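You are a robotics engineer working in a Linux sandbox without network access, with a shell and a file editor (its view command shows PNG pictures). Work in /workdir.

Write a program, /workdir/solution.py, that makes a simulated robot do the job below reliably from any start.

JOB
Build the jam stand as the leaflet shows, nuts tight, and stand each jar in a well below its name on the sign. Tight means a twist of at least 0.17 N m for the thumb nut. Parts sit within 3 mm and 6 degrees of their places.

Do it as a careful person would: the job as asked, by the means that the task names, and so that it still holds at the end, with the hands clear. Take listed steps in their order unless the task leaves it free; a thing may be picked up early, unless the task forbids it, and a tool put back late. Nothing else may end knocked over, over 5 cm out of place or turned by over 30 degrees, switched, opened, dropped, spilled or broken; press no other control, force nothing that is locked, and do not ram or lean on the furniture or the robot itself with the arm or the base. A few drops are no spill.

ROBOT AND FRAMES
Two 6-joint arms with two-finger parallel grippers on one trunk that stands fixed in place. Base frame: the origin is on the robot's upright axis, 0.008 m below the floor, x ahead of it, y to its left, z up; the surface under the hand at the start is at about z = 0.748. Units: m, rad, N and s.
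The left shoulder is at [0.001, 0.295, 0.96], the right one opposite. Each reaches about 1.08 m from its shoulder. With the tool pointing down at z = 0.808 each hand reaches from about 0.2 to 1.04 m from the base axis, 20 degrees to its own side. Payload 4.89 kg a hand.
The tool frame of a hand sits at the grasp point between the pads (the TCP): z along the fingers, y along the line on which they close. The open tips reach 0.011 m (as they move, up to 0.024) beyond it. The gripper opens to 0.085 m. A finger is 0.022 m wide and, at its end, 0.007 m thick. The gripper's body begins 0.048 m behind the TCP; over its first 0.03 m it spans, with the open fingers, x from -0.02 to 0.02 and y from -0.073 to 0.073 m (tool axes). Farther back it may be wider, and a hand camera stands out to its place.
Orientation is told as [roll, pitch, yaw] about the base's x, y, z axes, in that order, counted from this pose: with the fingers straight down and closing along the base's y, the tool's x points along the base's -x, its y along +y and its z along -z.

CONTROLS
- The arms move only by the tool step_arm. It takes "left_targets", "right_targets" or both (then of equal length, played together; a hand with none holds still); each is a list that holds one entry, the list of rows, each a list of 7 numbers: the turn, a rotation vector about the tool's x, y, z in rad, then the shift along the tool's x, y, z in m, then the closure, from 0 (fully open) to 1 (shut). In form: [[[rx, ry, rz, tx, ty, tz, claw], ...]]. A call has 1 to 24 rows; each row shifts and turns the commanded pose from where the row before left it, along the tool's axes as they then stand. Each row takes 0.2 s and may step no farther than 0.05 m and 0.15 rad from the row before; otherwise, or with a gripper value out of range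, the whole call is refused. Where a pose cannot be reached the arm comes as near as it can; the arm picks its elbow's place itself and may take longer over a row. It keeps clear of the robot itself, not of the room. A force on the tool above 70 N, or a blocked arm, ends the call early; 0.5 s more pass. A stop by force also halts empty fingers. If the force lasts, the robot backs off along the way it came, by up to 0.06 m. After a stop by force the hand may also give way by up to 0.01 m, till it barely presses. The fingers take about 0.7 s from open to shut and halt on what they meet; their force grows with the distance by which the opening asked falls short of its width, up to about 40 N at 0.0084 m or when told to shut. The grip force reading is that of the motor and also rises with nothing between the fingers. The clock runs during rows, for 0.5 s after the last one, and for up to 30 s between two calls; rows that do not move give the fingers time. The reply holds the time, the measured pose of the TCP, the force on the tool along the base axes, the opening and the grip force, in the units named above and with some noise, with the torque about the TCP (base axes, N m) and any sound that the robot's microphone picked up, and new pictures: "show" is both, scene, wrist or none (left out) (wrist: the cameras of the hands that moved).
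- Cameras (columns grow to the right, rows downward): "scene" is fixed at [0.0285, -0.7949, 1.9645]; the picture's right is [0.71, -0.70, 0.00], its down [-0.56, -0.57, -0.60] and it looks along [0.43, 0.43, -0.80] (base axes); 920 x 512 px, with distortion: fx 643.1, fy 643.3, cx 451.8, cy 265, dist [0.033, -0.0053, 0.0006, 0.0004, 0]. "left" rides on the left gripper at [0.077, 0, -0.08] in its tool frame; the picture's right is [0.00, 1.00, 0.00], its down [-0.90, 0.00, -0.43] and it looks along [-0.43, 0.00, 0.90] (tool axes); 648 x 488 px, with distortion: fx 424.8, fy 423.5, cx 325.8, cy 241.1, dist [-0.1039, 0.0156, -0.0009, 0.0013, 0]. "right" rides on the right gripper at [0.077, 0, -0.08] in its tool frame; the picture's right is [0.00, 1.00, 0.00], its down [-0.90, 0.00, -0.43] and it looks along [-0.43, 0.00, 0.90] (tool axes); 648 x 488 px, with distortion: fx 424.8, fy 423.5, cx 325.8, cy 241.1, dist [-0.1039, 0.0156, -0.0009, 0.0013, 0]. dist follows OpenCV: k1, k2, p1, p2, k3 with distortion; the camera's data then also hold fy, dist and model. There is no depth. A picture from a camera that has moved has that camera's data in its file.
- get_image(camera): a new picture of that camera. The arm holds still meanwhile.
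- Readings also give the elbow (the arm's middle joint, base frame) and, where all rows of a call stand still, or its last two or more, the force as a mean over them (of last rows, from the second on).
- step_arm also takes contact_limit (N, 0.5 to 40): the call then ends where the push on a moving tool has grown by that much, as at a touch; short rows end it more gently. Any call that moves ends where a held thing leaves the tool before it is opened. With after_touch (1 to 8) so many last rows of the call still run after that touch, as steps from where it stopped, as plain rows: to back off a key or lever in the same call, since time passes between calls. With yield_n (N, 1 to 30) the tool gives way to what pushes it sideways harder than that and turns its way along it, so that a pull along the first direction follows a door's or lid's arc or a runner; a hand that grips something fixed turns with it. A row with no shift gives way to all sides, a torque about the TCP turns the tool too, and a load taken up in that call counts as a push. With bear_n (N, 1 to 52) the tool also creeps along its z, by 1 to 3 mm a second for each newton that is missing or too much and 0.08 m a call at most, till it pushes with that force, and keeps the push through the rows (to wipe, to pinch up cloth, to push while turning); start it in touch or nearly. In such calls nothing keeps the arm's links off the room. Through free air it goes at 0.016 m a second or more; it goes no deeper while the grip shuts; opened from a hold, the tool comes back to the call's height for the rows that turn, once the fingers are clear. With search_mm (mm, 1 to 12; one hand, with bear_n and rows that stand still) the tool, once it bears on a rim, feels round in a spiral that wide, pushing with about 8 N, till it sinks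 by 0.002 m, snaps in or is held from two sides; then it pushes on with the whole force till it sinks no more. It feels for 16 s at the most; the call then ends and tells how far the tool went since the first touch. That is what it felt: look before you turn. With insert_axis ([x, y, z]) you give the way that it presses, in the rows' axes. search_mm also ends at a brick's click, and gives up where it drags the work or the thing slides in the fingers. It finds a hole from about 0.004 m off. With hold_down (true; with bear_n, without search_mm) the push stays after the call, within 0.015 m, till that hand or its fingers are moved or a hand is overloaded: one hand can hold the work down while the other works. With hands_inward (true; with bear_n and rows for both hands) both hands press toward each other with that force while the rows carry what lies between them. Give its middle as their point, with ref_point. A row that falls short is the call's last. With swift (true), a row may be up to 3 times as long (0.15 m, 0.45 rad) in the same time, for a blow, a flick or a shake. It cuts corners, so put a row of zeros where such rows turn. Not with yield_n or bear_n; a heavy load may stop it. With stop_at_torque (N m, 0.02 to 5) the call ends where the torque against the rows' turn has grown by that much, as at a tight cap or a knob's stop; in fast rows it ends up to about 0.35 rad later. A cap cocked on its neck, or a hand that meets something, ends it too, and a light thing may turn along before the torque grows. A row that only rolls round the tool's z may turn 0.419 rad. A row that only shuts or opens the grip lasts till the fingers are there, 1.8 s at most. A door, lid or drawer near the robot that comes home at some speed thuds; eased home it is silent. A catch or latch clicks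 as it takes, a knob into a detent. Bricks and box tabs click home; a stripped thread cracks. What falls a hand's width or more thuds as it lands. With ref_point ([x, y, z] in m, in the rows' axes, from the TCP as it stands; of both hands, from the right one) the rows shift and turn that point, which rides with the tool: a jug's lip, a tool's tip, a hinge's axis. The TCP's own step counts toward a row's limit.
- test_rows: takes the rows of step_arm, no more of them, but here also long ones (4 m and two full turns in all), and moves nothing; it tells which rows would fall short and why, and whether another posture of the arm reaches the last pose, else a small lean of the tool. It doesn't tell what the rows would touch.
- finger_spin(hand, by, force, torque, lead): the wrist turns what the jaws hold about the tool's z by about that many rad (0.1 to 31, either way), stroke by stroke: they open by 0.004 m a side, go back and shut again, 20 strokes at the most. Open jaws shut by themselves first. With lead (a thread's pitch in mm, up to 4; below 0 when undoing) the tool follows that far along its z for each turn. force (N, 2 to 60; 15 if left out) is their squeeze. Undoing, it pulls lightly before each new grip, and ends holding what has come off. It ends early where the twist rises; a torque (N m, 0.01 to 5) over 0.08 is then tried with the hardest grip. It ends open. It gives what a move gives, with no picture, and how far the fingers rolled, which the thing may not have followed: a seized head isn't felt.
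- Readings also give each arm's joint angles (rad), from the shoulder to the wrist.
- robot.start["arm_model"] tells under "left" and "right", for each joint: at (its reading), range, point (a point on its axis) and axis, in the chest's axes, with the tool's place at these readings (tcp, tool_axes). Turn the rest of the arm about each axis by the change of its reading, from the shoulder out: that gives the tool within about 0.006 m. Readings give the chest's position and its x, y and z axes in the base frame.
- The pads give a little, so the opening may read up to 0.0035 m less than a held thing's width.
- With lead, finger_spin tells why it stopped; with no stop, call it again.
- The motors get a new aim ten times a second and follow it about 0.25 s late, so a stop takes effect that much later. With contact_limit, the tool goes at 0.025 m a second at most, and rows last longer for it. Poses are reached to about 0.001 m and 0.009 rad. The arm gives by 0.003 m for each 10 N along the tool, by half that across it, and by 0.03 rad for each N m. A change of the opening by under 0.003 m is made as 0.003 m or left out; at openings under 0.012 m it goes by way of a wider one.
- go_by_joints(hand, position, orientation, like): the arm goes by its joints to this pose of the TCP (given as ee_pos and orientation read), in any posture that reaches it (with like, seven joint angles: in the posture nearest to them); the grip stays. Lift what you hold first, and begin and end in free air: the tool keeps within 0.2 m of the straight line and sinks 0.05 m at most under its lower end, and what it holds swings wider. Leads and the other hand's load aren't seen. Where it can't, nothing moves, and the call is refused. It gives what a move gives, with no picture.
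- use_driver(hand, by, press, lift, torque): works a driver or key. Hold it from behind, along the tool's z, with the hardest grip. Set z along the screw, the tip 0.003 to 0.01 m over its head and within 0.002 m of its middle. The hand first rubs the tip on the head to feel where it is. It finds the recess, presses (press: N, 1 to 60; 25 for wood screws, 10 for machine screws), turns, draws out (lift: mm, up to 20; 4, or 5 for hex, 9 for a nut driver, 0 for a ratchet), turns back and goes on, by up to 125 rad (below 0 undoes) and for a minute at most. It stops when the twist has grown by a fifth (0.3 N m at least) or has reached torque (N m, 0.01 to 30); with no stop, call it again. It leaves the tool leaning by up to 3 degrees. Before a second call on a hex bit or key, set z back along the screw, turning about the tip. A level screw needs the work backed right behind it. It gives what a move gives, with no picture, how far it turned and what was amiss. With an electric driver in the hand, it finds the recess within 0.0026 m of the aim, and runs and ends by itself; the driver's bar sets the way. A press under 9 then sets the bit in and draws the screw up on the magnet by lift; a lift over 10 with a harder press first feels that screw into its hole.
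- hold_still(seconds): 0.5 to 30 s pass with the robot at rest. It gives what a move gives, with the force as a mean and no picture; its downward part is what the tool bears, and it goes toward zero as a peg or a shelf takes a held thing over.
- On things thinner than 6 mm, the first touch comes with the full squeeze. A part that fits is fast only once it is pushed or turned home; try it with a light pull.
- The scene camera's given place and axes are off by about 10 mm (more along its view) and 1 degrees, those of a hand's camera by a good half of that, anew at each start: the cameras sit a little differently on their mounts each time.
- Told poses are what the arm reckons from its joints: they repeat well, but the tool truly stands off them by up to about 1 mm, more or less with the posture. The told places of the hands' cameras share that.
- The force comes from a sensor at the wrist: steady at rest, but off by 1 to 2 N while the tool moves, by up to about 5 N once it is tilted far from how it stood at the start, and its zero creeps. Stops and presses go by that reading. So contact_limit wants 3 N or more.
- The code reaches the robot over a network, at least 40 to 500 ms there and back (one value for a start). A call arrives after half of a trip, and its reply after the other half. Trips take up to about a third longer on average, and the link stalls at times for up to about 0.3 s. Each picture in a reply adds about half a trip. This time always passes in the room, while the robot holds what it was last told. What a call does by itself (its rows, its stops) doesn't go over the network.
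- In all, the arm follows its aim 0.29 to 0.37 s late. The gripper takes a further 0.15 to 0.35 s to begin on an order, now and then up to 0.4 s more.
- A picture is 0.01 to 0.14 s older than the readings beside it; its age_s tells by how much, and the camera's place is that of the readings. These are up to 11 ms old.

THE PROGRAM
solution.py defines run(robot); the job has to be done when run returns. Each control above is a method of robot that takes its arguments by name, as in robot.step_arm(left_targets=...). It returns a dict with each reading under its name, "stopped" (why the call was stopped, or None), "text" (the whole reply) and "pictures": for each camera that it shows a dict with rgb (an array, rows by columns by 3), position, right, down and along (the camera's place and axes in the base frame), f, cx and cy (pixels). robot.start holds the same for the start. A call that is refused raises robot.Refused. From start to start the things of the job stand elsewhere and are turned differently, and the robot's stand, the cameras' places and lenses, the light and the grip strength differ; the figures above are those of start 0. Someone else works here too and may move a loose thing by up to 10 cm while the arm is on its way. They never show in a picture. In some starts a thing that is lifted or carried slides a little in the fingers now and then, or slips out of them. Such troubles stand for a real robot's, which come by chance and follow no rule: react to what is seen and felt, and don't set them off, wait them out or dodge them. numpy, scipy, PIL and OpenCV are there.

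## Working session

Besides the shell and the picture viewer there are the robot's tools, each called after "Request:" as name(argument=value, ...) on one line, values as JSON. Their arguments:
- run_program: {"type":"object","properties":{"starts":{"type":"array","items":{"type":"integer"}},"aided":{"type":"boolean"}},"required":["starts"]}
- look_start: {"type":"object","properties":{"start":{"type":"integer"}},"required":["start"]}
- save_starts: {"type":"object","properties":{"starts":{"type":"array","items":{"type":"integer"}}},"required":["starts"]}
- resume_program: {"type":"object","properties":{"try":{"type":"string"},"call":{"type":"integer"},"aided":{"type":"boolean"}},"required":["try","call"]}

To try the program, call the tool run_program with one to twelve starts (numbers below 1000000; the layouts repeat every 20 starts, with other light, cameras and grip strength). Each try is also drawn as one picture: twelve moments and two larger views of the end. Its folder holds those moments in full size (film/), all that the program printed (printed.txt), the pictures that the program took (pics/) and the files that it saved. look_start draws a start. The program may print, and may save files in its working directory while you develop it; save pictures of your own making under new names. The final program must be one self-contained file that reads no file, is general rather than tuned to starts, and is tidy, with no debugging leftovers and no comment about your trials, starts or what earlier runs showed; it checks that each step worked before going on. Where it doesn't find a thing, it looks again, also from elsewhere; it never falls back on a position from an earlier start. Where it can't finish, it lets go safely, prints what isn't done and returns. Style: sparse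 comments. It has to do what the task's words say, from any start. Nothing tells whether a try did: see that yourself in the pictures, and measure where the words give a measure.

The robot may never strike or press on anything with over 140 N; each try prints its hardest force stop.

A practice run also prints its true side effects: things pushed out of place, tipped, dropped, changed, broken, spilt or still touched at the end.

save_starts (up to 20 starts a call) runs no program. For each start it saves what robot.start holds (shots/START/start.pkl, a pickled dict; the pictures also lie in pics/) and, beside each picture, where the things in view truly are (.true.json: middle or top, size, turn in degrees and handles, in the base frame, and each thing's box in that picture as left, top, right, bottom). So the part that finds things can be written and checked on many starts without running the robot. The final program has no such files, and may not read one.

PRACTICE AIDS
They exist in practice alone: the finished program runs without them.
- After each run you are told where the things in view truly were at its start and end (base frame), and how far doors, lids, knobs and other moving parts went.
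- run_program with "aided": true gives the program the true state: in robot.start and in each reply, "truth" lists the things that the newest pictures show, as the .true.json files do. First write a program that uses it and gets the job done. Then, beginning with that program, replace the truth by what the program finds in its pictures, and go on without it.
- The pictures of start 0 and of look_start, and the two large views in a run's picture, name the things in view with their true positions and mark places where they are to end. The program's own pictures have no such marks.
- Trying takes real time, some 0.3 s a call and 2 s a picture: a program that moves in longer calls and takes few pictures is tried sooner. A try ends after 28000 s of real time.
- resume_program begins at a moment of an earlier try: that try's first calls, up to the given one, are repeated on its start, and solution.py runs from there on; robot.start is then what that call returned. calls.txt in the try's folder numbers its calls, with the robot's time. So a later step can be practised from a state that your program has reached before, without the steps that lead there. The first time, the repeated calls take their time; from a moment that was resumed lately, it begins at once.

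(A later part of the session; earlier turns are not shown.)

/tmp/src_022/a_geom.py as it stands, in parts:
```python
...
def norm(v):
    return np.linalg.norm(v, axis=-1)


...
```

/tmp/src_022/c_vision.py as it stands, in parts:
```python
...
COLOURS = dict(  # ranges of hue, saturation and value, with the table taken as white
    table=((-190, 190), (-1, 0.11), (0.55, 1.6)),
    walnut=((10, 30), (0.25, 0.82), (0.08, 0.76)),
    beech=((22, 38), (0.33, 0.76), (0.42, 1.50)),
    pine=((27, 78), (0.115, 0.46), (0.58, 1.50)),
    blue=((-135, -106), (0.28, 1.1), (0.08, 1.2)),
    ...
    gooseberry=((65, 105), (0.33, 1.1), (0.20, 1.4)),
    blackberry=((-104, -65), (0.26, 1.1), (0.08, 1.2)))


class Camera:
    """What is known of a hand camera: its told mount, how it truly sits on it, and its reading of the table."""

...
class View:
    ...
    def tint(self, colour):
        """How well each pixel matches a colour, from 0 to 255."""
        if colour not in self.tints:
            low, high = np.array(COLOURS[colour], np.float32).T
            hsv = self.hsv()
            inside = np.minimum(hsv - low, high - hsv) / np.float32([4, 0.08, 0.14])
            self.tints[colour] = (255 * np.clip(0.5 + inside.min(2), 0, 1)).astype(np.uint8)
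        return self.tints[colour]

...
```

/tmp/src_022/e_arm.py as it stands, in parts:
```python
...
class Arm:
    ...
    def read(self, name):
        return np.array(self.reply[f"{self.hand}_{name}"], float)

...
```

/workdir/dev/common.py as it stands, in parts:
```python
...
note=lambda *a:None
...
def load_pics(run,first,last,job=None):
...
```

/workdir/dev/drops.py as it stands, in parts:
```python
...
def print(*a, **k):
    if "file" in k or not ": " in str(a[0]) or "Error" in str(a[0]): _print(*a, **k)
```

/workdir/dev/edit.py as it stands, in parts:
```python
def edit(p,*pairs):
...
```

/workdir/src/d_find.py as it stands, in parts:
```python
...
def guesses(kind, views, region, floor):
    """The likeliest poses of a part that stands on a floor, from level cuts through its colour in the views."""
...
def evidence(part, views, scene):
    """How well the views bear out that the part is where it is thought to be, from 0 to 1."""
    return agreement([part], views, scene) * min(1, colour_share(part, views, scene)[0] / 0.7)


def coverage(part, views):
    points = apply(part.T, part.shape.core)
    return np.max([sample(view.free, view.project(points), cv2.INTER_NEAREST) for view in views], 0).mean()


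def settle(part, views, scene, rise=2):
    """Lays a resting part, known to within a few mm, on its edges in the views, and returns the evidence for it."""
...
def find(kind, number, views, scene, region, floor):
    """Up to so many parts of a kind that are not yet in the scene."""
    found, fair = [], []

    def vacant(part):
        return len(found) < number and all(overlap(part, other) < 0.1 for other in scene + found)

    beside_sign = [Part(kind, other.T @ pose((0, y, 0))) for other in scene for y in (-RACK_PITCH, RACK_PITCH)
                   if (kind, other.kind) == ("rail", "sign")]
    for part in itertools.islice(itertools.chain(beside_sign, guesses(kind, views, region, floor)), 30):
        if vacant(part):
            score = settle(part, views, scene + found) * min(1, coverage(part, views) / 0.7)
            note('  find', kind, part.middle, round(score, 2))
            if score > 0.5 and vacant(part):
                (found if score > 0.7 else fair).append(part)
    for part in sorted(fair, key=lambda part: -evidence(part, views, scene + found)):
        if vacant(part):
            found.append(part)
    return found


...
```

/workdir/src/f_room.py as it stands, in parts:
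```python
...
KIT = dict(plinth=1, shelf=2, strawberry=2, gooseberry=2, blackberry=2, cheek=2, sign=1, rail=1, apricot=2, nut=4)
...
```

```bash
cd /workdir && cat src/dd_fallen.py src/e_arm.py
```

```text
# ---------------------------------------------------------------- finding a part that may lie any way up

VOXEL = 0.004


def outlines(part, to_pixels):
    """The convex pieces of a part, each as a polygon in some picture and as its corners."""
    for corners in part.shape.hulls:
        yield cv2.convexHull(to_pixels(apply(part.T, corners)).round().astype(np.int32)), corners


def render(view, scene):
    """For each pixel the distance to the known part that it shows, and that part's place in the scene, or -1."""
    depth, owner = np.full(view.free.shape, 9, np.float32), np.full(view.free.shape, -1)
    for index, part in enumerate(scene):
        camera = inverse(part.T) @ view.T
        for polygon, corners in outlines(part, view.project):
            rows, columns = np.nonzero(cv2.fillConvexPoly(0 * view.free, polygon, 1))
            rays = np.c_[(np.c_[columns, rows] - view.centre) / view.focal, np.ones(len(rows))]
            ends = np.array([[corners.min(0)], [corners.max(0)]]) - camera[:3, 3]
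            enter = (ends / (unit(rays) @ camera[:3, :3].T + 1e-12)).min(0).max(1, initial=0)
            nearer = enter < depth[rows, columns]
            depth[rows[nearer], columns[nearer]], owner[rows[nearer], columns[nearer]] = enter[nearer], index
    return depth, owner


class Palette:
    """How the parts' colours, and those of everything else, look in the room's light."""

    BINS = (64, 64, 16)

    def __init__(self, views, parts):
        pixels = {}
        for view in views:
            owner, bins = render(view, parts)[1], self.bins(view)
            for index, colour in enumerate(["other"] + [part.shape.colour for part in parts], -1):
                mask = cv2.erode(view.free & (owner == index), np.ones((5, 5)))
                pixels[colour] = pixels.get(colour, 0) + np.bincount(bins[mask > 0], minlength=np.prod(self.BINS))
        self.density = {colour: ndimage.gaussian_filter(counts.reshape(self.BINS) / (counts.sum() + 1), 0.8).ravel()
                        for colour, counts in pixels.items()}

    def bins(self, view):
        red, green, blue = cv2.split(np.log((view.smooth + 8) / (view.camera.white + 8)))
        cells = (24 + 24 * (red - green), 28 + 20 * (green - blue), 12 + 5 * np.maximum(red, blue))
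        return np.ravel_multi_index(np.array(cells, int), self.BINS, mode="clip")

    def chance(self, view, colour):
        """For each pixel, how likely it is to show the colour."""
        bins, tint = self.bins(view), view.tint(colour) / 255
        if colour not in self.density:
            return tint
        total = sum(self.density.values(), 3 * self.density["other"])
        return (self.density[colour][bins] + 1e-4 * tint) / (total[bins] + 1e-4)


class Volume:
    """The space over the table near a point; positive where the views show an unknown thing of a part's colour."""

    def __init__(self, kind, views, room, near, reach):
        area = np.clip(near[:2] + reach * np.array([[-1], [1]]), room.table.min(0) - 0.1, room.table.max(0) + 0.1)
        self.kind, self.shape, self.origin = kind, SHAPES[kind], np.r_[area[0], room.floor]
        ground = grid(area, room.floor, VOXEL)
        layers = [ground + z * UP for z in np.arange(0, 0.22, VOXEL)]
        self.prior = np.exp(-2 * (norm((ground - near)[..., :2]) / reach) ** 2) * (depth_in(room.table, ground) > 0)
        self.prior *= room.clutter.query(ground + 0.06 * UP)[0] > 0.015
        alike = np.array([part.shape.colour == self.shape.colour for part in room.scene] + [False], np.uint8)
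        votes = np.full(self.prior.shape + (len(layers),), -1.0)
        for view in views:
            depth, owner = render(view, room.scene)
            vote = np.interp(room.palette.chance(view, self.shape.colour), (0.05, 0.5), (-2, 1))
            vote = np.minimum(vote, 1 - 0.75 * cv2.dilate(alike[owner], np.ones((7, 7)))) * view.free
            for level, places in enumerate(layers):
                at = view.project(places)
                seen = norm(places - view.eye) < sample(depth, at, cv2.INTER_NEAREST)
                votes[..., level] += seen * sample(vote, at)
        taken = np.stack([gaps_to(room.parts, places, 0, far=0.001) < -0.002 for places in layers], -1)
        self.values = np.where(taken, -0.5, np.clip(votes / 5, -0.5, 0.6))
        self.values[depth_in(room.table, ground) < -0.005] = -0.2

    def at(self, points):
        cells = np.moveaxis((points - self.origin) / VOXEL, -1, 0)
        return ndimage.map_coordinates(self.values, cells, order=1, cval=-0.4)

    def peaks(self):
        """The places where the part is likeliest to be, best first."""
        size = self.shape.radius / VOXEL
        values = ndimage.gaussian_filter(self.values, (1.2, 1.2, 0.8))
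        tops, best = values.argmax(-1), values.max(-1)
        mass = ndimage.gaussian_filter(np.maximum(best, 0) ** 3, 0.4 * size) * np.maximum(best - 0.02, 0) * self.prior
        while mass.max() > 0:
            index = np.unravel_index(mass.argmax(), mass.shape)
            yield self.origin + VOXEL * np.r_[index, tops[index]]
            cv2.circle(mass, (int(index[1]), int(index[0])), int(max(size, 10)), 0, -1)

    def guesses(self, peak):
        """Poses, any way up and all different, that lay the part on the volume round a peak; best first."""
        shape, rng, n = self.shape, np.random.default_rng(0), 20000
        body = shape.coloured[:80] - shape.middle

        def rate(turns, middles):
            R = turns.as_matrix()
            level = abs(R[:, 2]).max(1) ** 30
            return self.at(body @ R.swapaxes(1, 2) + middles[:, None]).mean(1) + 0.02 * level

        askew = Rotation.from_rotvec(rng.normal(0, 0.4, (n, 3)) * rng.integers(2, size=(n, 1)))
        turns = Rotation.from_rotvec(rng.uniform(-np.pi, np.pi, (n, 1)) * UP) * askew
        turns *= Rotation.create_group("O")[rng.integers(24, size=n)]
        middles = peak + rng.normal(0, 0.008, (n, 3)) - turns.apply(rng.choice(body, n))
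        scores = rate(turns, middles)
        kept = np.argsort(-scores)[:500]
        turns, middles, scores = turns[kept], middles[kept], scores[kept]
        for step in np.geomspace(0.008, 0.001, 70):
            moves = rng.normal(0, step, (500, 6)) * rng.integers(2, size=(500, 6))
            new_turns, new_middles = turns * Rotation.from_rotvec(moves[:, 3:] / levers(shape)), middles + moves[:, :3]
            new_scores = rate(new_turns, new_middles)
            better = new_scores > scores
            turns = Rotation.from_quat(np.where(better[:, None], new_turns.as_quat(), turns.as_quat()))
            middles[better], scores[better] = new_middles[better], new_scores[better]
        R = turns.as_matrix()
        while scores.max() > -1:
            i = scores.argmax()
            yield Part(self.kind, pose(middles[i], R[i]) @ pose(-shape.middle), strayed=True)
            along, _, up = (R * R[i]).sum(1).T
            along = 1 if shape.round else along if self.kind == "cheek" else abs(along)
            scores[(up > 0.93) & (along > 0.98) & (norm(middles - middles[i]) < 0.012)] = -1


def levers(shape):
    """How far the shape reaches from each of its axes."""
    return norm((shape.high - shape.middle) * (1 - np.eye(3)))


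def tumbling(part, shift):
    """The freedom of a part whose every point may be off by so many mm."""
    return Freedom([part], shift, shift * MM / levers(part.shape) / DEG, part.T @ pose(part.shape.middle))


def level_out(part, views, room):
    """Makes a part that is all but level exactly so, and one that is all but on the table rest on it."""
    up = part.T[2, :3]
    axis = up * (abs(up) == abs(up).max())
    if part.shape.round and not axis[2]:
        axis = up * (1, 1, 0)
    turn = swing(unit(axis), up)
    if norm(turn * levers(part.shape)) < 0.002:
        part.T = part.T @ pose(part.shape.middle, turn) @ pose(-part.shape.middle)
        height = min(apply(part.T, corners)[:, 2].min() for corners in part.shape.hulls) - room.floor
        rise = 0.3 if height < 0.003 else 2
        part.T = shifted(part.T, -height * UP * (height < 0.003))
        search([part], views, resting([part], 1.5, rise / 2, 0.3), room.scene, 5)
        fit([part], views, [resting([part], 2, rise, 1)], room.scene)


def support(part, views, room):
    """Lays a part that may be any way up on the views, and weighs the edges that speak for and against it."""
    for shift in (4, 2):
        search([part], views, tumbling(part, shift), room.scene, 3 * shift)
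        fit([part], views, [tumbling(part, 4)], room.scene)
    points = apply(part.T, part.shape.rims[:, :3])
    gap = min(gaps_to(room.scene, points, 0).min(), points[:, 2].min() - room.floor)
    if gap > 0.012 or points[:, 2].min() < room.floor - 0.006 or any(overlap(part, other) > 0.25 for other in room.parts):
        return 0
    return (edge_hits([part], views, room.scene)[0] - 0.5).sum() * min(1, colour_share(part, views, room.scene)[0] / 0.6)


def lookalikes(part):
    """The part turned over and slid along, as its pictures may easily be misread."""
    middle, turns = part.shape.middle, [rolled(i * np.pi / 2) for i in range(4)] + [pitched(np.pi)]
    return [Part(part.kind, part.T @ pose(middle + (shift, 0, 0)) @ turn @ pose(-middle), strayed=True)
            for turn in turns for shift in part.shape.radius * np.array([-0.06, 0, 0.06])]


def find_fallen(kind, views, room, near):
    """The part of a kind, not yet in the room's scene, that lies near a point; or None."""
    volume, scene = Volume(kind, views, room, near, 2 * SHAPES[kind].radius + 0.03), room.scene
    weigh = partial(support, views=views, room=room)
    best = max(itertools.islice(volume.guesses(next(volume.peaks(), near)), 30), key=weigh)
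    best = max((part for part in lookalikes(best) if not upside_down(part, views, scene)), key=weigh, default=best)
    weight = weigh(best)
    level_out(best, views, room)
    if weight <= 0 or evidence(best, views, scene) < 0.55:
        return None
    if kind == "sign":
        if sum(view.eye - best.middle for view in views) @ best.T[:3, 1] < 0:
            best.T = best.T @ HALF_TURN
        if not read_sign(best, views, scene):
            best.T = best.T @ HALF_TURN
    return best


# ---------------------------------------------------------------- moving an arm

class Trouble(Exception):
    """A step did not go as planned; it may be tried again."""


class Lost(Trouble):
    """A part is no longer where it was known to be."""

    def __init__(self, part, message):
        super().__init__(f"the {part.kind} {message}")
        self.part = part


class Stuck(Exception):
    """The job cannot go on."""


class Arm:
    def __init__(self, robot, hand):
        self.robot, self.hand, self.side, self.reply = robot, hand, SIDE[hand], robot.start
        self.camera = Camera(inverse(self.T) @ told_pose(robot.start["pictures"][hand]))
        self.home = pose((0.45, self.side * 0.6, 1.1)) @ TOOL_DOWN
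        self.aim, self.claw = self.T, 0.0
        self.load = self.grip = None

    def read(self, name):
        return np.array(self.reply[f"{self.hand}_{name}"], float)

    @property
    def T(self):
        return pose(self.read("ee_pos"), Rotation.from_euler("xyz", self.read("orientation")).as_matrix()) @ TOOL_DOWN

    @property
    def opening(self):
        return float(self.read("opening"))

    @property
    def wrench(self):
        return np.r_[self.read("contact_force"), self.read("moment")]

    def accept(self, reply, aim=None):
        """Takes in a reply's readings, and notices when the load has gone."""
        self.reply = reply
        self.aim = self.T if aim is None or reply["stopped"] else aim
        if self.load:
            self.load.T = self.T @ inverse(self.grip)
            if self.opening < span(self.load, self.grip) - 0.0048:
                part, self.load = self.load, None
                raise Lost(part, "slipped out of the fingers")
        return reply["stopped"]

    def play(self, poses, rest=1, **options):
        """Runs one row for each pose; returns why the arm was stopped, if it was."""
        poses = [self.aim, *poses]
        poses += poses[-1:] * rest
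        for first in range(0, len(poses) - 1, 24):
            batch = poses[first:first + 25]
            steps = [inverse(A) @ B for A, B in zip(batch, batch[1:])]
            rows = [np.r_[turn_of(step), step[:3, 3], self.claw].round(7).tolist() for step in steps]
            if self.accept(self.robot.step_arm(**{f"{self.hand}_targets": [rows]}, **options), batch[-1]):
                break
        return self.reply["stopped"]

    def fly(self, poses, **options):
        """Plays poses that end in free air, where the commanded pose cannot lie far from the measured one."""
        stopped = self.play(poses, **options)
        lag = inverse(self.T) @ self.aim
        self.aim = self.T @ pose(np.clip(lag[:3, 3], -0.0008, 0.0008), np.clip(turn_of(lag), -0.007, 0.007))
        return stopped

    def line(self, A, B, step=0.04):
        """Poses from A to B, one a row, that set off and arrive gently."""
        rough = between(self.hand, A, B, (0, 0.1))
        turn = 10 * norm(turn_of(inverse(rough[0]) @ rough[1]))
        count = int(np.ceil(max(norm(B[:3, 3] - A[:3, 3]) / step, turn / 0.125, 0.1)))
        shares = np.cumsum(np.r_[0.4, np.ones(count - 1), 0.45, 0.15]) / count if count > 1 else (1,)
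        return [within_reach(self.hand, T) for T in between(self.hand, A, B, shares)]

    def slide(self, T, step=0.02, **options):
        return self.fly(self.line(self.aim, T, step), **options)

    def feel(self, T, limit=4, step=0.004):
        """Goes slowly in a straight line and stops at a touch."""
        return self.slide(T, step, contact_limit=limit)

    def nudge(self, *shifts):
        """Makes small shifts with a pause after each, and returns the force and moment at rest."""
        self.play([shifted(self.aim, shift) for shift in np.cumsum(shifts, 0).repeat(2, 0)], rest=3)
        return self.wrench

    def align(self, T, tolerance):
        """Goes to a pose with an exact heading: the wrist stops a little differently after each swing."""
        self.slide(T)
        for attempt in range(10):
            miss = turn_of(T @ inverse(self.T))[2]
            if abs(miss) < tolerance + 0.0002 * attempt:
                break
            swings = (0.4 * miss + (-1) ** attempt * (0.015 + 0.0023 * attempt), 0.4 * miss)
            self.play([pose(self.aim[:3, 3], (yawed(angle) @ self.aim)[:3, :3]) for angle in swings])

    def set_fingers(self, opening):
        self.claw = float(np.clip(1 - opening / OPEN, 0, 1))
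        self.play([], rest=2)

    def spin(self, by, torque):
        """Turns a nut, stroke by stroke; returns why that ended early, if it did."""
        reply = self.robot.finger_spin(hand=self.hand, by=by, force=15, torque=torque, lead=PITCH if by > 0 else -PITCH)
        stopped = self.accept(reply)
        self.claw = float(np.clip(1 - self.opening / OPEN, 0, 1))
        return stopped or ""

    def look(self):
        picture = self.robot.get_image(camera=self.hand)["pictures"][self.hand]
        return View(picture, self.camera, self.opening)

    def spheres(self):
        return Posture(self.hand, self.T).spheres(self.opening)

    def swept(self, poses, slack):
        """The spheres of arm and load at each pose; the load's grow by a share of their distance from the fingers."""
        centres, radii = Posture(self.hand, poses).spheres(self.opening)
        if self.load:
            points = apply(inverse(self.grip), self.load.shape.rims[::2, :3])
            centres = np.concatenate([centres, [apply(T, points) for T in poses]], 1)
            radii = np.r_[radii, slack * (0.04 + norm(points))]
        return centres, radii
```

```bash
cd /workdir && cat src/a_geom.py src/b_shapes.py src/bb_body.py build.py; ls dev runs | head -200 | tr '\n' ' '
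```

```text
"""Builds the jam stand in the leaflet's order and stands the jars below their names."""
import itertools
from collections import Counter
from functools import partial

import cv2
import numpy as np
from scipy import ndimage
from scipy.spatial import KDTree
from scipy.spatial.transform import Rotation

MM = 0.001
DEG = np.pi / 180
UP = np.array([0.0, 0.0, 1.0])
HANDS = ("left", "right")


# ---------------------------------------------------------------- poses

def pose(position=(0, 0, 0), turn=(0, 0, 0)):
    """A 4 x 4 pose from a position and a rotation vector or matrix."""
    T = np.eye(4)
    turn = np.asarray(turn, float)
    T[:3, :3] = turn if turn.ndim == 2 else cv2.Rodrigues(turn)[0]
    T[:3, 3] = position
    return T


def inverse(T):
    return np.linalg.inv(T)


def apply(T, points):
    return np.asarray(points, float) @ T[:3, :3].T + T[:3, 3]


def shifted(T, by):
    return pose(T[:3, 3] + by, T[:3, :3])


def yawed(angle):
    return pose(turn=(0, 0, angle))


def pitched(angle):
    return pose(turn=(0, angle, 0))


def rolled(angle):
    return pose(turn=(angle, 0, 0))


def turn_of(T):
    return Rotation.from_matrix(T[:3, :3]).as_rotvec()


def yaw_of(T):
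    return np.arctan2(T[1, 0], T[0, 0])


def wrap(angle):
    return (angle + np.pi) % (2 * np.pi) - np.pi


def norm(v):
    return np.linalg.norm(v, axis=-1)


def unit(v):
    return v / np.maximum(norm(v), 1e-12)[..., None]


def swing(a, b):
    """The smallest rotation vector that takes direction a to direction b."""
    axis = np.cross(a, b)
    return unit(axis) * np.arctan2(norm(axis), a @ b)


HALF_TURN = yawed(np.pi)
TOOL_DOWN = pose(turn=np.diag([-1.0, 1.0, -1.0]))
CAMERA_MOUNT = pose((0.077, 0, -0.08), np.array([[0, 1, 0], [-0.9028, 0, -0.43], [-0.43, 0, 0.9028]]).T)


def viewpoint(target, distance, heading, slant):
    """The tool pose whose camera sees the target along a heading, slanted from the vertical."""
    T = yawed(heading) @ pitched(25.5 * DEG - slant) @ TOOL_DOWN
    camera = T @ CAMERA_MOUNT
    return shifted(T, np.asarray(target) - distance * camera[:3, 2] - camera[:3, 3])


# ---------------------------------------------------------------- shapes of the parts (mm)

SPAN = 130.0                    # from the stand's middle to each cheek
SLOT = (90.6, 6.7, 12.0)        # half length, half width, depth
STEPS = (50.0, 100.0)           # heights of a cheek's two treads
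STUDS = (-55.0, 21.0)
STUD = (3.0, 22.0)              # radius, length
PITCH = 1.0
RISERS = (-14.0, 62.0)
NOTCH = (76.0, 4.6, 15.0)       # a cheek's notches: from its middle, half width, depth
HALVING = (6.7, 12.0)           # the notches of rail and sign: half width, depth
WELLS = (81.0, 27.0, -27.0, -81.0)
WELL = (22.1, 8.0)              # radius, depth
HOLE = 3.6
NUT = (12.4, 16.0, 3.25)         # radius, height, bore radius
COLLAR = (6.5, 4.8)             # under the nut: radius, height
JAR = (21.5, 48.0)              # radius, height
LABEL = (11.7, 30.0)            # a jar's label: lower and upper edge
JAMS = ("strawberry", "apricot", "gooseberry", "blackberry")


class Shape:
    """A solid made of boxes and upright cylinders, with points along its edges."""

    def __init__(self, colour):
        self.colour = colour
        self.boxes, self.drums, self.labels, self.rims, self.flanks = [], [], [], [], []

    def line(self, a, b, face1, face2, width1, width2, hollow=False):
        a, b = np.asarray(a, float), np.asarray(b, float)
        length = norm(b - a)
        count = int(max(2, min(length / 3, 6 + length / 12)))
        for t in np.linspace(2.5, length - 2.5, count):
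            self.rims.append([*(a + t * unit(b - a)), *unit(b - a), *face1, *face2, width1, width2, hollow])

    def plate(self, cuts, lows, highs, thickness):
        """A plate in the x-z plane, made of upright strips side by side."""
        strips = list(zip(cuts, cuts[1:], lows, highs))
        self.boxes += [[(x0, -thickness / 2, lo), (x1, thickness / 2, hi)] for x0, x1, lo, hi in strips]
        outline = [(x, 0, lo) for x0, x1, lo, _ in strips for x in (x0, x1)]
        outline += [(x, 0, hi) for x0, x1, _, hi in strips[::-1] for x in (x1, x0)]
        corners = np.array([p for p in outline if outline.count(p) == 1], float)
        sides = np.roll(corners, -1, 0) - corners
        y = np.array([0.0, 1.0, 0.0])
        faces = np.cross(y, unit(sides))
        for i, p in enumerate(corners):
            for out in (y, -y):
                start = p + out * thickness / 2
                self.line(start, start + sides[i], out, faces[i], min(highs) - min(lows), thickness)
            self.line(p - y * thickness / 2, p + y * thickness / 2, faces[i - 1], faces[i],
                      norm(sides[i - 1]), norm(sides[i]), hollow=sides[i] @ faces[i - 1] > 0)
        return self

    def circle(self, x, y, z, radius, top_width, wall_height, count, inward=False, under=False):
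        for angle in (np.arange(count) + 0.5) * 2 * np.pi / count:
            out = np.array([np.cos(angle), np.sin(angle), 0])
            self.rims.append([*((x, y, z) + radius * out), *np.cross(UP, out), *(-UP if under else UP),
                              *(-out if inward else out), top_width, wall_height, False])
        return self

    def label(self, radius, heights):
        self.labels.append(np.array([0, 0, radius, *heights]) * MM)
        for z, angle in itertools.product(heights, np.arange(24) * np.pi / 12):
            out = np.array([np.cos(angle), np.sin(angle), 0])
            self.rims.append([*(radius * out + z * UP), *np.cross(UP, out), *out, *out, 6, 6, False])

    def drum(self, x, y, radius, low, high, outline=()):
        self.drums.append((x, y, radius, low, high))
        self.flanks += [(x, y, z, radius) for z in outline]
        return self

    def finish(self):
        self.boxes = np.array(self.boxes, float).reshape(-1, 2, 3) * MM
        self.drums = np.array(self.drums, float).reshape(-1, 5) * MM
        self.flanks = np.array(self.flanks, float).reshape(-1, 4) * MM
        self.rims = np.array(self.rims, float)
        self.rims[:, [0, 1, 2, 12, 13]] *= MM
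        self.high = self.rims[:, :3].max(0)
        self.low = self.high * (-1, -1, 0)
        self.middle = (self.low + self.high) / 2
        self.radius = norm(self.high - self.middle)
        self.width = 2 * self.high[1]
        self.round = len(self.boxes) == 0
        spots = np.random.default_rng(0).uniform(self.low, self.high, (4000, 3))
        spots = spots[self.distance(spots) < -0.002]
        self.core = self.coloured = spots[:120]
        if self.labels:
            self.core = spots[spots[:, 2] > (JAR[1] - 9) * MM][:120]
            self.coloured = spots[np.digitize(spots[:, 2] / MM, LABEL) != 1][:120]
        ring = np.exp(2j * np.pi * np.arange(12) / 12)
        self.hulls = [np.array(list(itertools.product(*box.T))) for box in self.boxes]
        self.hulls += [np.array([(x + p.real, y + p.imag, z) for p in radius * ring for z in ends])
                       for x, y, radius, *ends in self.drums]
        return self

    def distance(self, points):
        """Signed distance of points, given in the shape's frame, from its surface."""
        result = np.full(points.shape[:-1], np.inf)
        for low, high in self.boxes:
            q = np.maximum(low - points, points - high)
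            result = np.minimum(result, norm(np.maximum(q, 0)) + np.minimum(q.max(-1), 0))
        for x, y, radius, low, high in self.drums:
            q = np.stack([norm(points[..., :2] - (x, y)) - radius,
                          np.maximum(low - points[..., 2], points[..., 2] - high)], -1)
            result = np.minimum(result, norm(np.maximum(q, 0)) + np.minimum(q.max(-1), 0))
        return result

    def hides(self, eye, points, margin):
        """Which of the points lie behind the shape, grown by a margin, as seen from the eye."""
        rays = points - eye + 1e-12
        return boxes_hide(self.boxes, eye, rays, margin) | drums_hide(self.drums, eye, rays, margin)


def drums_hide(drums, eye, rays, margin):
    hidden = np.zeros(len(rays), bool)
    for x, y, radius, low, high in drums:
        off = eye[:2] - (x, y)
        a, b = (rays[:, :2] ** 2).sum(1), rays[:, :2] @ off
        square = b * b - a * (off @ off - (radius + margin) ** 2)
        root = np.sqrt(np.maximum(square, 0))
        ends = (np.array([[low - margin], [high + margin]]) - eye[2]) / rays[:, 2]
        enter = np.maximum((-b - root) / a, ends.min(0))
        leave = np.minimum((-b + root) / a, ends.max(0))
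        hidden |= (square > 0) & (enter < np.minimum(leave, 1)) & (leave > 0)
    return hidden


def boxes_hide(boxes, eye, rays, margin):
    hidden = np.zeros(len(rays), bool)
    for low, high in boxes:
        a, b = (low - margin - eye) / rays, (high + margin - eye) / rays
        enter, leave = np.minimum(a, b).max(1), np.maximum(a, b).min(1)
        hidden |= (enter < np.minimum(leave, 1)) & (leave > 0)
    return hidden


def make_shapes():
    """Each frame lies in the middle of the underside. The plinth's and a cheek's x run from front to back;
    the x of rail, shelf and sign runs along them, and the sign's names face its +y."""
    plinth = Shape("walnut").plate((-100, 100), (0,), (20,), 320)
    length, width, depth = SLOT
    for y, s in itertools.product((-SPAN, SPAN), (-1, 1)):
        plinth.line((-length, y + s * width, 20), (length, y + s * width, 20), UP, (0, -s, 0), 20, 1000)
        plinth.line((s * length, y - width, 20), (s * length, y + width, 20), UP, (-s, 0, 0), 10, 1000)

    at, half, depth = NOTCH
    cheek = Shape("beech").plate(
        (-90, -at - half, -at + half, *RISERS, at - half, at + half, 90), (0,) * 7,
        (STEPS[0], STEPS[0] - depth, STEPS[0], STEPS[1], 135, 135 - depth, 135), 12)
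    for x, z in zip(STUDS, STEPS):
        cheek.drum(x, 0, STUD[0], z, z + STUD[1])

    half, depth = HALVING
    cuts = (-144, -SPAN - half, -SPAN + half, SPAN - half, SPAN + half, 144)
    rail = Shape("pine").plate(cuts, (0, depth, 0, depth, 0), (26,) * 5, 8)
    sign = Shape("blue").plate(cuts, (0, depth, 0, depth, 0), (85,) * 5, 8)

    shelf = Shape("beech").plate((-150, 150), (0,), (14,), 58)
    for x in WELLS:
        shelf.circle(x, 0, 14, WELL[0], 7, 1000, 24, inward=True)
    for x in (-SPAN, SPAN):
        shelf.circle(x, 0, 14, HOLE, 15, 1000, 12, inward=True)

    radius, height, bore = NUT
    nut = Shape("brass").drum(0, 0, radius, COLLAR[1], height, outline=(6, 8.5, 11, 13.5))
    nut.circle(0, 0, height, radius, 9, height, 28).circle(0, 0, height, bore, 9, 1000, 12, inward=True)
    nut.circle(0, 0, COLLAR[1], radius, 9, height, 20, under=True)
    nut.drum(0, 0, COLLAR[0], 0, COLLAR[1]).circle(0, 0, 0, COLLAR[0], 3, COLLAR[1], 12, under=True)
    nut.circle(0, 0, 0, bore, 3, 1000, 12, inward=True, under=True)

    shapes = dict(plinth=plinth, cheek=cheek, rail=rail, sign=sign, shelf=shelf, nut=nut)
    radius, height = JAR
    for jam in JAMS:
        jar = Shape(jam).drum(0, 0, radius, 0, height, outline=(4, 7, 10, 31, 33, 40, 43, 46))
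        jar.circle(0, 0, height - 0.3, radius - 0.5, 40, 10, 36).label(radius, LABEL)
        shapes[jam] = jar.circle(0, 0, 0.8, radius - 0.7, 0.1, 8, 28, under=True)
    shapes["cheek rack"] = Shape("pine").plate((-60, 60), (0,), (21,), 40)
    shapes["sign rack"] = Shape("pine").plate((-60, 60), (0,), (15,), 70)
    return {kind: shape.finish() for kind, shape in shapes.items()}


SHAPES = make_shapes()


class Part:
    def __init__(self, kind, T, strayed=False):
        self.kind, self.shape, self.T, self.strayed = kind, SHAPES[kind], T, strayed

    @property
    def middle(self):
        return apply(self.T, self.shape.middle)

    def distance(self, points):
        return self.shape.distance(apply(inverse(self.T), points))


# ---------------------------------------------------------------- the robot's own body

SIDE = dict(left=1, right=-1)
OPEN = 0.085
FULL_STRETCH = 0.8135
FULL_ROLL = 169 * DEG


def tip_reach(opening):
    """How far the finger tips stand beyond the TCP; the fingers swing on links as they close."""
    return np.sqrt(0.0571 ** 2 - (opening / 2 - 0.005) ** 2) - 0.0327


def hand_spheres(opening):
    """Centres in the tool frame and radii of spheres that fill the fingers, the hand, its camera and bracket."""
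    half, tip = opening / 2 / MM, tip_reach(opening) / MM
    shut = 1 - opening / OPEN
    finger = [(x, half + 3.5, tip - 3.2, 3.8) for x in (-7.8, 0, 7.8)]
    finger += [(x, half + 10.5, tip - back, 4.7) for x in (-7, 0, 7) for back in (12, 20, 28, 36)]
    knee, hip = np.array([half + 24, tip - 52]), np.array([60 - 7 * shut, -87 + 24 * shut])
    finger += [(x, *p, 7) for x in (-7, 7) for p in (knee + (-8, 8), *np.linspace(knee, hip, 5))]
    finger += [(x, 0.5 * half + 11, -54, 10) for x in (-10, 10)]
    spheres = [(x, side * y, z, r) for x, y, z, r in finger for side in (-1, 1)]
    spheres += [(0, y, -83, 22) for y in (-25, 0, 25)] + [(0, 0, -z, 42) for z in range(120, 290, 32)]
    spheres += [(83, y, -94, 17) for y in (-10, 10)] + [(62, 0, -122, 20)]
    spheres += [(-45, y, z, 17) for y in (-6, 6) for z in (-104, -125)]
    return np.array(spheres) * MM


class Posture:
    """How an arm stands for each of a stack of tool poses."""

    def __init__(self, hand, poses):
        self.poses, side = np.asarray(poses), SIDE[hand]
        self.shoulder = np.array([0.06, side * 0.42, 0.96])
        x, z = self.poses[..., :3, 0], self.poses[..., :3, 2]
        wrist = self.poses[..., :3, 3] - 0.242 * z - self.shoulder
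        self.pan = np.arctan2(wrist[..., 1], wrist[..., 0])
        self.pan += side * np.arcsin(np.minimum(0.134 / norm(wrist[..., :2]), 1))
        self.ahead = np.stack([np.cos(self.pan), np.sin(self.pan), 0 * self.pan], -1)
        self.outward = side * np.cross(UP, self.ahead)
        self.link = side * unit(np.cross(z, self.outward))
        self.joint = wrist - 0.1 * self.link
        self.stretch = np.hypot((self.joint * self.ahead).sum(-1), self.joint[..., 2])
        self.roll = np.arctan2((x * np.cross(z, self.link)).sum(-1), -(x * self.link).sum(-1))
        self.possible = (self.stretch < FULL_STRETCH) & ((self.joint * self.ahead).sum(-1) > 0.2)
        self.possible &= (abs(self.roll) < FULL_ROLL) & (abs((z * self.outward).sum(-1)) < 0.8)

    def spheres(self, opening):
        """Centres and radii of spheres that fill the hand and the arm; the robot keeps a wide berth round the upper arm."""
        hand = hand_spheres(opening)
        centres = hand[:, :3] @ self.poses[..., :3, :3].swapaxes(-1, -2) + self.poses[..., None, :3, 3]
        bend = np.arccos(np.clip((self.stretch ** 2 + 0.392 ** 2 - 0.425 ** 2) / (2 * 0.392 * self.stretch), -1, 1))
        slope = (bend - np.arcsin(self.joint[..., 2] / self.stretch))[..., None]
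        back = UP * np.sin(slope) - self.ahead * np.cos(slope)
        offsets = [0.05 * self.link, -0.02 * self.link] + [d * self.outward for d in (0.05, 0.1, 0.15)]
        offsets += [0.127 * self.outward + d * back for d in np.arange(0.06, 0.4, 0.06)]
        arm = np.stack(offsets, -2) + (self.shoulder + self.joint)[..., None, :]
        upper = np.linspace(-0.138 * self.outward, self.joint + 0.392 * back, 7, axis=-2)[..., 2:, :] + self.shoulder
        return np.concatenate([centres, arm, upper], -2), np.r_[hand[:, 3], [0.048] * len(offsets), [0.085] * 5]


def within_reach(hand, T):
    """The pose, drawn toward the shoulder if the arm cannot stretch so far."""
    for _ in range(3):
        posture = Posture(hand, T)
        T = shifted(T, -posture.ahead * max(0, posture.stretch - FULL_STRETCH))
    return T


def between(hand, A, B, shares):
    """Poses on the way from A to B; the wrist rolls the way round that its stop leaves free."""
    ends = []
    for T in (A, B):
        lean, posture = swing(-UP, T[:3, 2]), Posture(hand, T)
        spin, unwound = yaw_of(pose(turn=-lean) @ T @ TOOL_DOWN), posture.pan + posture.roll
        ends.append(np.r_[T[:3, 3], lean, unwound + wrap(spin - unwound)])
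    steps = ends[0] + np.outer(shares, ends[1] - ends[0])
    return [pose(step[:3], step[3:6]) @ yawed(step[6]) @ TOOL_DOWN for step in steps]


def gaps_to(parts, centres, radii, far=0.06):
    """For each sphere the gap to the nearest of the parts, up to far."""
    flat, sizes = centres.reshape(-1, 3), np.broadcast_to(radii, centres.shape[:-1]).ravel()
    gaps = np.full(len(flat), far)
    for part in parts:
        local = apply(inverse(part.T), flat)
        near = np.ones(len(flat), bool)
        for axis in range(3):
            near &= abs(local[:, axis]) < part.shape.high[axis] + sizes + far
        gaps[near] = np.minimum(gaps[near], part.shape.distance(local[near]) - sizes[near])
    return gaps.reshape(centres.shape[:-1])
# build.py [final] [stop=<step name>] [state=<file>] [extra=<file>]
import sys,glob,re,base64,zlib,pickle,ast
src=''.join(open(f).read() for f in sorted(glob.glob('/workdir/src/*.py')))
o=dict(a.split('=') for a in sys.argv[1:] if '=' in a)
if 'final' in sys.argv:
    L=src.split('\n'); drop=set()
    for n in ast.walk(ast.parse(src)):
        if isinstance(n,ast.Expr) and isinstance(n.value,ast.Call) and getattr(n.value.func,'id','')=='note': drop|=set(range(n.lineno-1,n.end_lineno))
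    src='\n'.join(l for i,l in enumerate(L) if i not in drop)
else:
    st=base64.b64encode(zlib.compress(open(o['state'],'rb').read())).decode() if 'state' in o else ''
    if st: print('resume at call',pickle.load(open(o['state'],'rb'))['calls'])
    src+=open('/workdir/dev/hooks.py').read()+'\nSTOP_AT=%r\nSTATE=%r\n'%(o.get('stop','').replace('_',' '),st)
    if 'extra' in o: src+=open(o['extra']).read()
compile(src,'solution.py','exec'); open('/workdir/solution.py','w').write(src); print(src.count('\n'),'lines')
dev: bot1.py collect.py common.py dl.py drops.py edit.py hooks.py ins.py lg.sh lib0.py mont.py rect.py t1.py t10.py t11.py t12.py t13.py t14.py t15.py t2.py t3.py t4.py t5.py t6.py t7.py t8.py t9.py  runs: 002_start4 003_start0 004_start0 005_start0 005_start2 005_start4 005_start6 006_start4 007_start1 008_start1 008_start10 008_start13 008_start14 008_start17 008_start19 008_start22 008_start24 008_start26 008_start9 009_start0 009_start13 009_start3 010_start1 011_start1 012_start0 012_start13 012_start7 012_start8 013_start13 014_start13 015_start13 016_start13 017_start13 018_start1 018_start12 018_start14 018_start3 018_start4 018_start5 018_start6 018_start7 019_start1 019_start12 019_start14 019_start3 019_start4 019_start5 019_start6 019_start7 020_start40 020_start42 020_start48 020_start49 020_start50 020_start51 020_start55 020_start56 021_start41 021_start47 021_start52 021_start53 021_start57 021_start58 021_start59 021_start60 022_start62 022_start69 022_start71 022_start73 022_start75 022_start76 022_start78 022_start80 
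```

```bash
cd /workdir && cat dev/hooks.py && grep -n "find apricot\|find nut\|survey" runs/022_start73/log.txt | cut -c1-1200 | head -60; ls runs/022_start73 | head -50 | tr '\n' ' '
```

```text
# ================= development hooks
import pickle, base64, zlib, traceback, time as _time, re as _re
np.set_printoptions(suppress=True, linewidth=250, precision=2)
_log = []
_calls = [0]
def note(*a):
    if a == (None,): return
    with open("log.txt", "a") as f: print(*[round(float(x), 4) if isinstance(x, (float, np.floating)) else x for x in a], file=f)
def keep(name, data):
    pickle.dump(data, open(name + ".pkl", "wb"))
def pack(views):
    return [dict(vars(v), smooth=None, tints={}, camera=vars(v.camera)) for v in views]
def sounds(reply):
    return " | ".join(l for l in reply["text"].splitlines() if not _re.match(r"(time|left_|right_|chest|left joints|right joints)", l))
def show(name, views, parts, scene):
    ims = []
    for view in views:
        im = cv2.resize(view.rgb[:, :, ::-1], None, fx=1, fy=1); sc = 1
        cs, _ = cv2.findContours(cv2.resize(view.free, None, fx=sc, fy=sc), cv2.RETR_LIST, cv2.CHAIN_APPROX_NONE); cv2.drawContours(im, cs, -1, (255, 255, 0), 1)
        for e in read_edges(parts, [view], scene, 0):
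            miss, clear = e.match(1.5)
            for p, m, c in zip(e.at, miss, clear):
                cv2.circle(im, tuple(((p + 0.5) * sc * 16 - 8).round().astype(int).tolist()), 13, (0, 255, 0) if abs(m) < 1 and c > 0.25 else (255, 0, 255), -1, cv2.LINE_AA, 4)
        ims.append(im[::-1, ::-1])
    cv2.imwrite("v%04d_%s.jpg" % (_calls[0], name), np.hstack(ims))
def dump(name, part, views, room, found=None):
    keep("%s_%d" % (name, _calls[0]), (part.kind, part.T, pack(views), [(p.kind, p.T) for p in room.scene if p is not part], room.floor, room.table, room.clutter.data.astype("f2")))
    if found: note("  found", _calls[0], found.kind, found.middle.round(3).tolist(), found.T[2, :3], "%.2f" % evidence(found, views, room.scene))
class _Stop(BaseException): pass
def checkpoint(job, name):
    r = job.room
    if name in r.stand: return
    ser = lambda p: (p.kind, p.T, p.strayed)
    state = dict(calls=_calls[0], table=r.table, floor=r.floor, clutter=r.clutter.data.astype("f2"), stand={k: ser(p) for k, p in r.stand.items()}, loose=[ser(p) for p in r.loose],
                 racks=[ser(p) for p in r.racks], jams=job.jams, jar_order=job.jar_order, palette={k: (v * 1e3).astype("f2") for k, v in r.palette.density.items()}, arms=[(vars(a.camera), (a.claw, a.aim), {k: v for k, v in a.reply.items() if k not in ("pictures", "arm_model", "truth")}) for a in r.arms])
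    keep("state_" + name.replace(" ", "_"), state)
    if name == STOP_AT: raise _Stop()
    return "-- %s call %d cpu %.0f" % (name, _calls[0], _time.process_time())
class _Robot:
    def __init__(self, robot): self._r = robot; self.start = robot.start; self.Refused = robot.Refused
    def __getattr__(self, name):
        f = getattr(self._r, name)
        def call(**kw):
            _calls[0] += 1
            r = f(**kw)
            if name != "get_image":
                h = kw.get("hand") or ("left" if "left_targets" in kw else "right")
                with open("trace.txt", "a") as t:
                    print(_calls[0], name, h, r.get("time"), {k: (len(v[0]) if "targets" in k else v) for k, v in kw.items()}, *[r.get(h + "_" + k) for k in ("ee_pos", "orientation", "contact_force", "moment", "opening")], sounds(r), file=t)
            return r
        return call
_run = run
def run(robot):
    robot = _Robot(robot)
    if STATE:
        state = pickle.loads(zlib.decompress(base64.b64decode(STATE)))
        _calls[0] = state["calls"]
        fake = dict(position=np.zeros(3), right=np.eye(3)[0], down=np.eye(3)[1], along=np.eye(3)[2])
        robot.start = dict(state["arms"][0][2], pictures=dict(left=fake, right=fake))
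        def prepare(job):
            r = job.room
            r.table, r.floor, r.clutter, job.jams = state["table"], state["floor"], KDTree(state["clutter"].astype(float)), state["jams"]
            r.palette = Palette([], []); r.palette.density = {k: v.astype(float) / 1e3 for k, v in state["palette"].items()}; job.jar_order = state["jar_order"]
            r.stand = {k: Part(*p) for k, p in state["stand"].items()}; r.loose = [Part(*p) for p in state["loose"]]; r.racks = [Part(*p) for p in state["racks"]]
            for a, (cam, claw, reply) in zip(r.arms, state["arms"]): vars(a.camera).update(cam); a.claw, a.aim = claw; a.reply = reply
        Job.prepare = prepare
    try:
        _run(robot)
    except _Stop: pass
    except Exception:
        note(traceback.format_exc()); print(traceback.format_exc()[-300:])
13:  find apricot [ 0.69 -0.37  0.76] 0.98
14:  find nut [0.58 0.43 0.75] 0.98
15:  find nut [0.63 0.44 0.75] 0.97
16:  find nut [0.43 0.47 0.75] 0.7
17:  find nut [0.4  0.23 0.75] 0.21
18:survey [('plinth', [0.7007, -0.0233, 0.7408], np.float64(0.99)), ('shelf', [0.6082, 0.295, 0.7412], np.float64(0.97)), ('shelf', [0.5991, 0.2026, 0.7412], np.float64(0.97)), ('strawberry', [0.7192, -0.5125, 0.7403], np.float64(0.97)), ('strawberry', [0.5077, -0.3682, 0.741], np.float64(0.97)), ('gooseberry', [0.4478, -0.2771, 0.7412], np.float64(0.94)), ('gooseberry', [0.8526, -0.3848, 0.7405], np.float64(0.99)), ('blackberry', [0.612, -0.4109, 0.7406], np.float64(0.98)), ('blackberry', [0.5886, -0.5241, 0.7404], np.float64(0.95)), ('cheek', [0.7062, -0.299, 0.7459], np.float64(0.92)), ('cheek', [0.6936, -0.2464, 0.7459], np.float64(0.92)), ('sign', [0.5284, -0.0875, 0.7464], np.float64(0.93)), ('rail', [0.4886, -0.0906, 0.746], np.float64(0.81)), ('apricot', [0.6854, -0.3732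, 0.7407], np.float64(0.98)), ('nut', [0.5802, 0.4346, 0.7415], np.float64(0.98)), ('nut', [0.6332, 0.4365, 0.7414], np.float64(0.97)), ('nut', [0.4307, 0.4671, 0.7412], np.float64(0.7))]
calls.txt close_114.pkl close_606.pkl close_798.pkl close_918.pkl film film.png log.txt lost_910.pkl pics printed.txt solution.py state_left_cheek.pkl state_left_cheek_117.pkl state_lower_apricot_jar.pkl state_lower_apricot_jar_798.pkl state_lower_blackberry_jar.pkl state_lower_blackberry_jar_918.pkl state_lower_gooseberry_jar.pkl state_lower_left_nut.pkl state_lower_left_nut_289.pkl state_lower_right_nut.pkl state_lower_shelf.pkl state_lower_shelf_237.pkl state_lower_strawberry_jar.pkl state_rail.pkl state_rail_190.pkl state_right_cheek.pkl state_right_cheek_155.pkl state_sign.pkl state_upper_apricot_jar.pkl state_upper_blackberry_jar.pkl state_upper_gooseberry_jar.pkl state_upper_left_nut.pkl state_upper_right_nut.pkl state_upper_shelf.pkl state_upper_strawberry_jar.pkl trace.txt v0131_cheek.jpg v0155_placed.jpg v0169_cheek.jpg v0190_placed.jpg v0205_rail.jpg v0237_placed.jpg v0252_shelf.jpg v0289_placed.jpg v0304_nut.jpg v0334_placed.jpg v0350_nut.jpg v0381_placed.jpg 
```

```bash
cd /workdir && cat > dev/t16.py <<'E'
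exec(open('/workdir/dev/common.py').read())
for run in sys.argv[1:]:
    try: job,views=load_pics(run,1,60)
    except Exception as e: print(run,e); continue
    views=views[:20]; r=job.room; t=time.time()
    parts=[p for p in r.parts if p.kind not in ('apricot','nut')]
    out=[]
    for kind in ('apricot','nut'):
        f=find(kind,KIT[kind],views,parts,r.table,r.floor); parts+=f
        out.append('%s %d %s %s'%(kind,len(f),[round(float(evidence(p,views,parts)),2) for p in f],[int(1000*min([norm(p.middle-q.middle) for q in r.parts if q.kind==kind])) for p in f]))
    print(run[5:],*out,'%.0fs'%(time.time()-t),flush=True)
E
python dev/t16.py runs/022_start73 runs/021_start47
python - <<'E'
from dev.edit import edit
edit('src/c_vision.py',('''    blackberry=((-104, -65), (0.26, 1.1), (0.08, 1.2)))
''','''    blackberry=((-104, -65), (0.26, 1.1), (0.08, 1.2)))
GLARES = dict(  # the same for shiny faces that mirror the lamp
    brass=((46, 82), (0.22, 0.7), (0.85, 1.8)),
    apricot=((20, 37), (0.37, 1.1), (0.88, 1.8)))
'''),('''            low, high = np.array(COLOURS[colour], np.float32).T
            hsv = self.hsv()
            inside = np.minimum(hsv - low, high - hsv) / np.float32([4, 0.08, 0.14])
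            self.tints[colour] = (255 * np.clip(0.5 + inside.min(2), 0, 1)).astype(np.uint8)
''','''            hsv, ranges = self.hsv(), [np.float32(table[colour]).T for table in (COLOURS, GLARES) if colour in table]
            inside = [(np.minimum(hsv - low, high - hsv) / np.float32([4, 0.08, 0.14])).min(2) for low, high in ranges]
            self.tints[colour] = (255 * np.clip(0.5 + np.max(inside, 0), 0, 1)).astype(np.uint8)
'''))
edit('src/d_find.py',('''    for part in itertools.islice(itertools.chain(beside_sign, guesses(kind, views, region, floor)), 30):
        if vacant(part):
            score = settle(part, views, scene + found) * min(1, coverage(part, views) / 0.7)
            note('  find', kind, part.middle, round(score, 2))
            if score > 0.5 and vacant(part):
                (found if score > 0.7 else fair).append(part)
''','''    for part in itertools.islice(filter(vacant, itertools.chain(beside_sign, guesses(kind, views, region, floor))), 20):
        score = settle(part, views, scene + found) * min(1, coverage(part, views) / 0.7)
        note('  find', kind, part.middle, round(score, 2))
        if score > 0.5 and vacant(part):
            (found if score > 0.7 else fair).append(part)
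        if len(found) == number:
            break
'''))
E
python dev/t16.py runs/022_start73 runs/021_start47
```

```text
022_start73 apricot 1 [0.97] [0] nut 3 [0.97, 0.98, 0.69] [0, 0, 0] 2s
021_start47 apricot 1 [0.95] [0] nut 3 [0.98, 0.98, 0.9] [0, 0, 0] 2s
022_start73 apricot 2 [0.97, 0.96] [0, 305] nut 4 [0.97, 0.98, 0.97, 0.94] [0, 0, 0, 0] 3s
021_start47 apricot 2 [0.96, 0.95] [0, 0] nut 4 [0.98, 0.98, 0.95, 0.98] [0, 0, 0, 0] 2s
```

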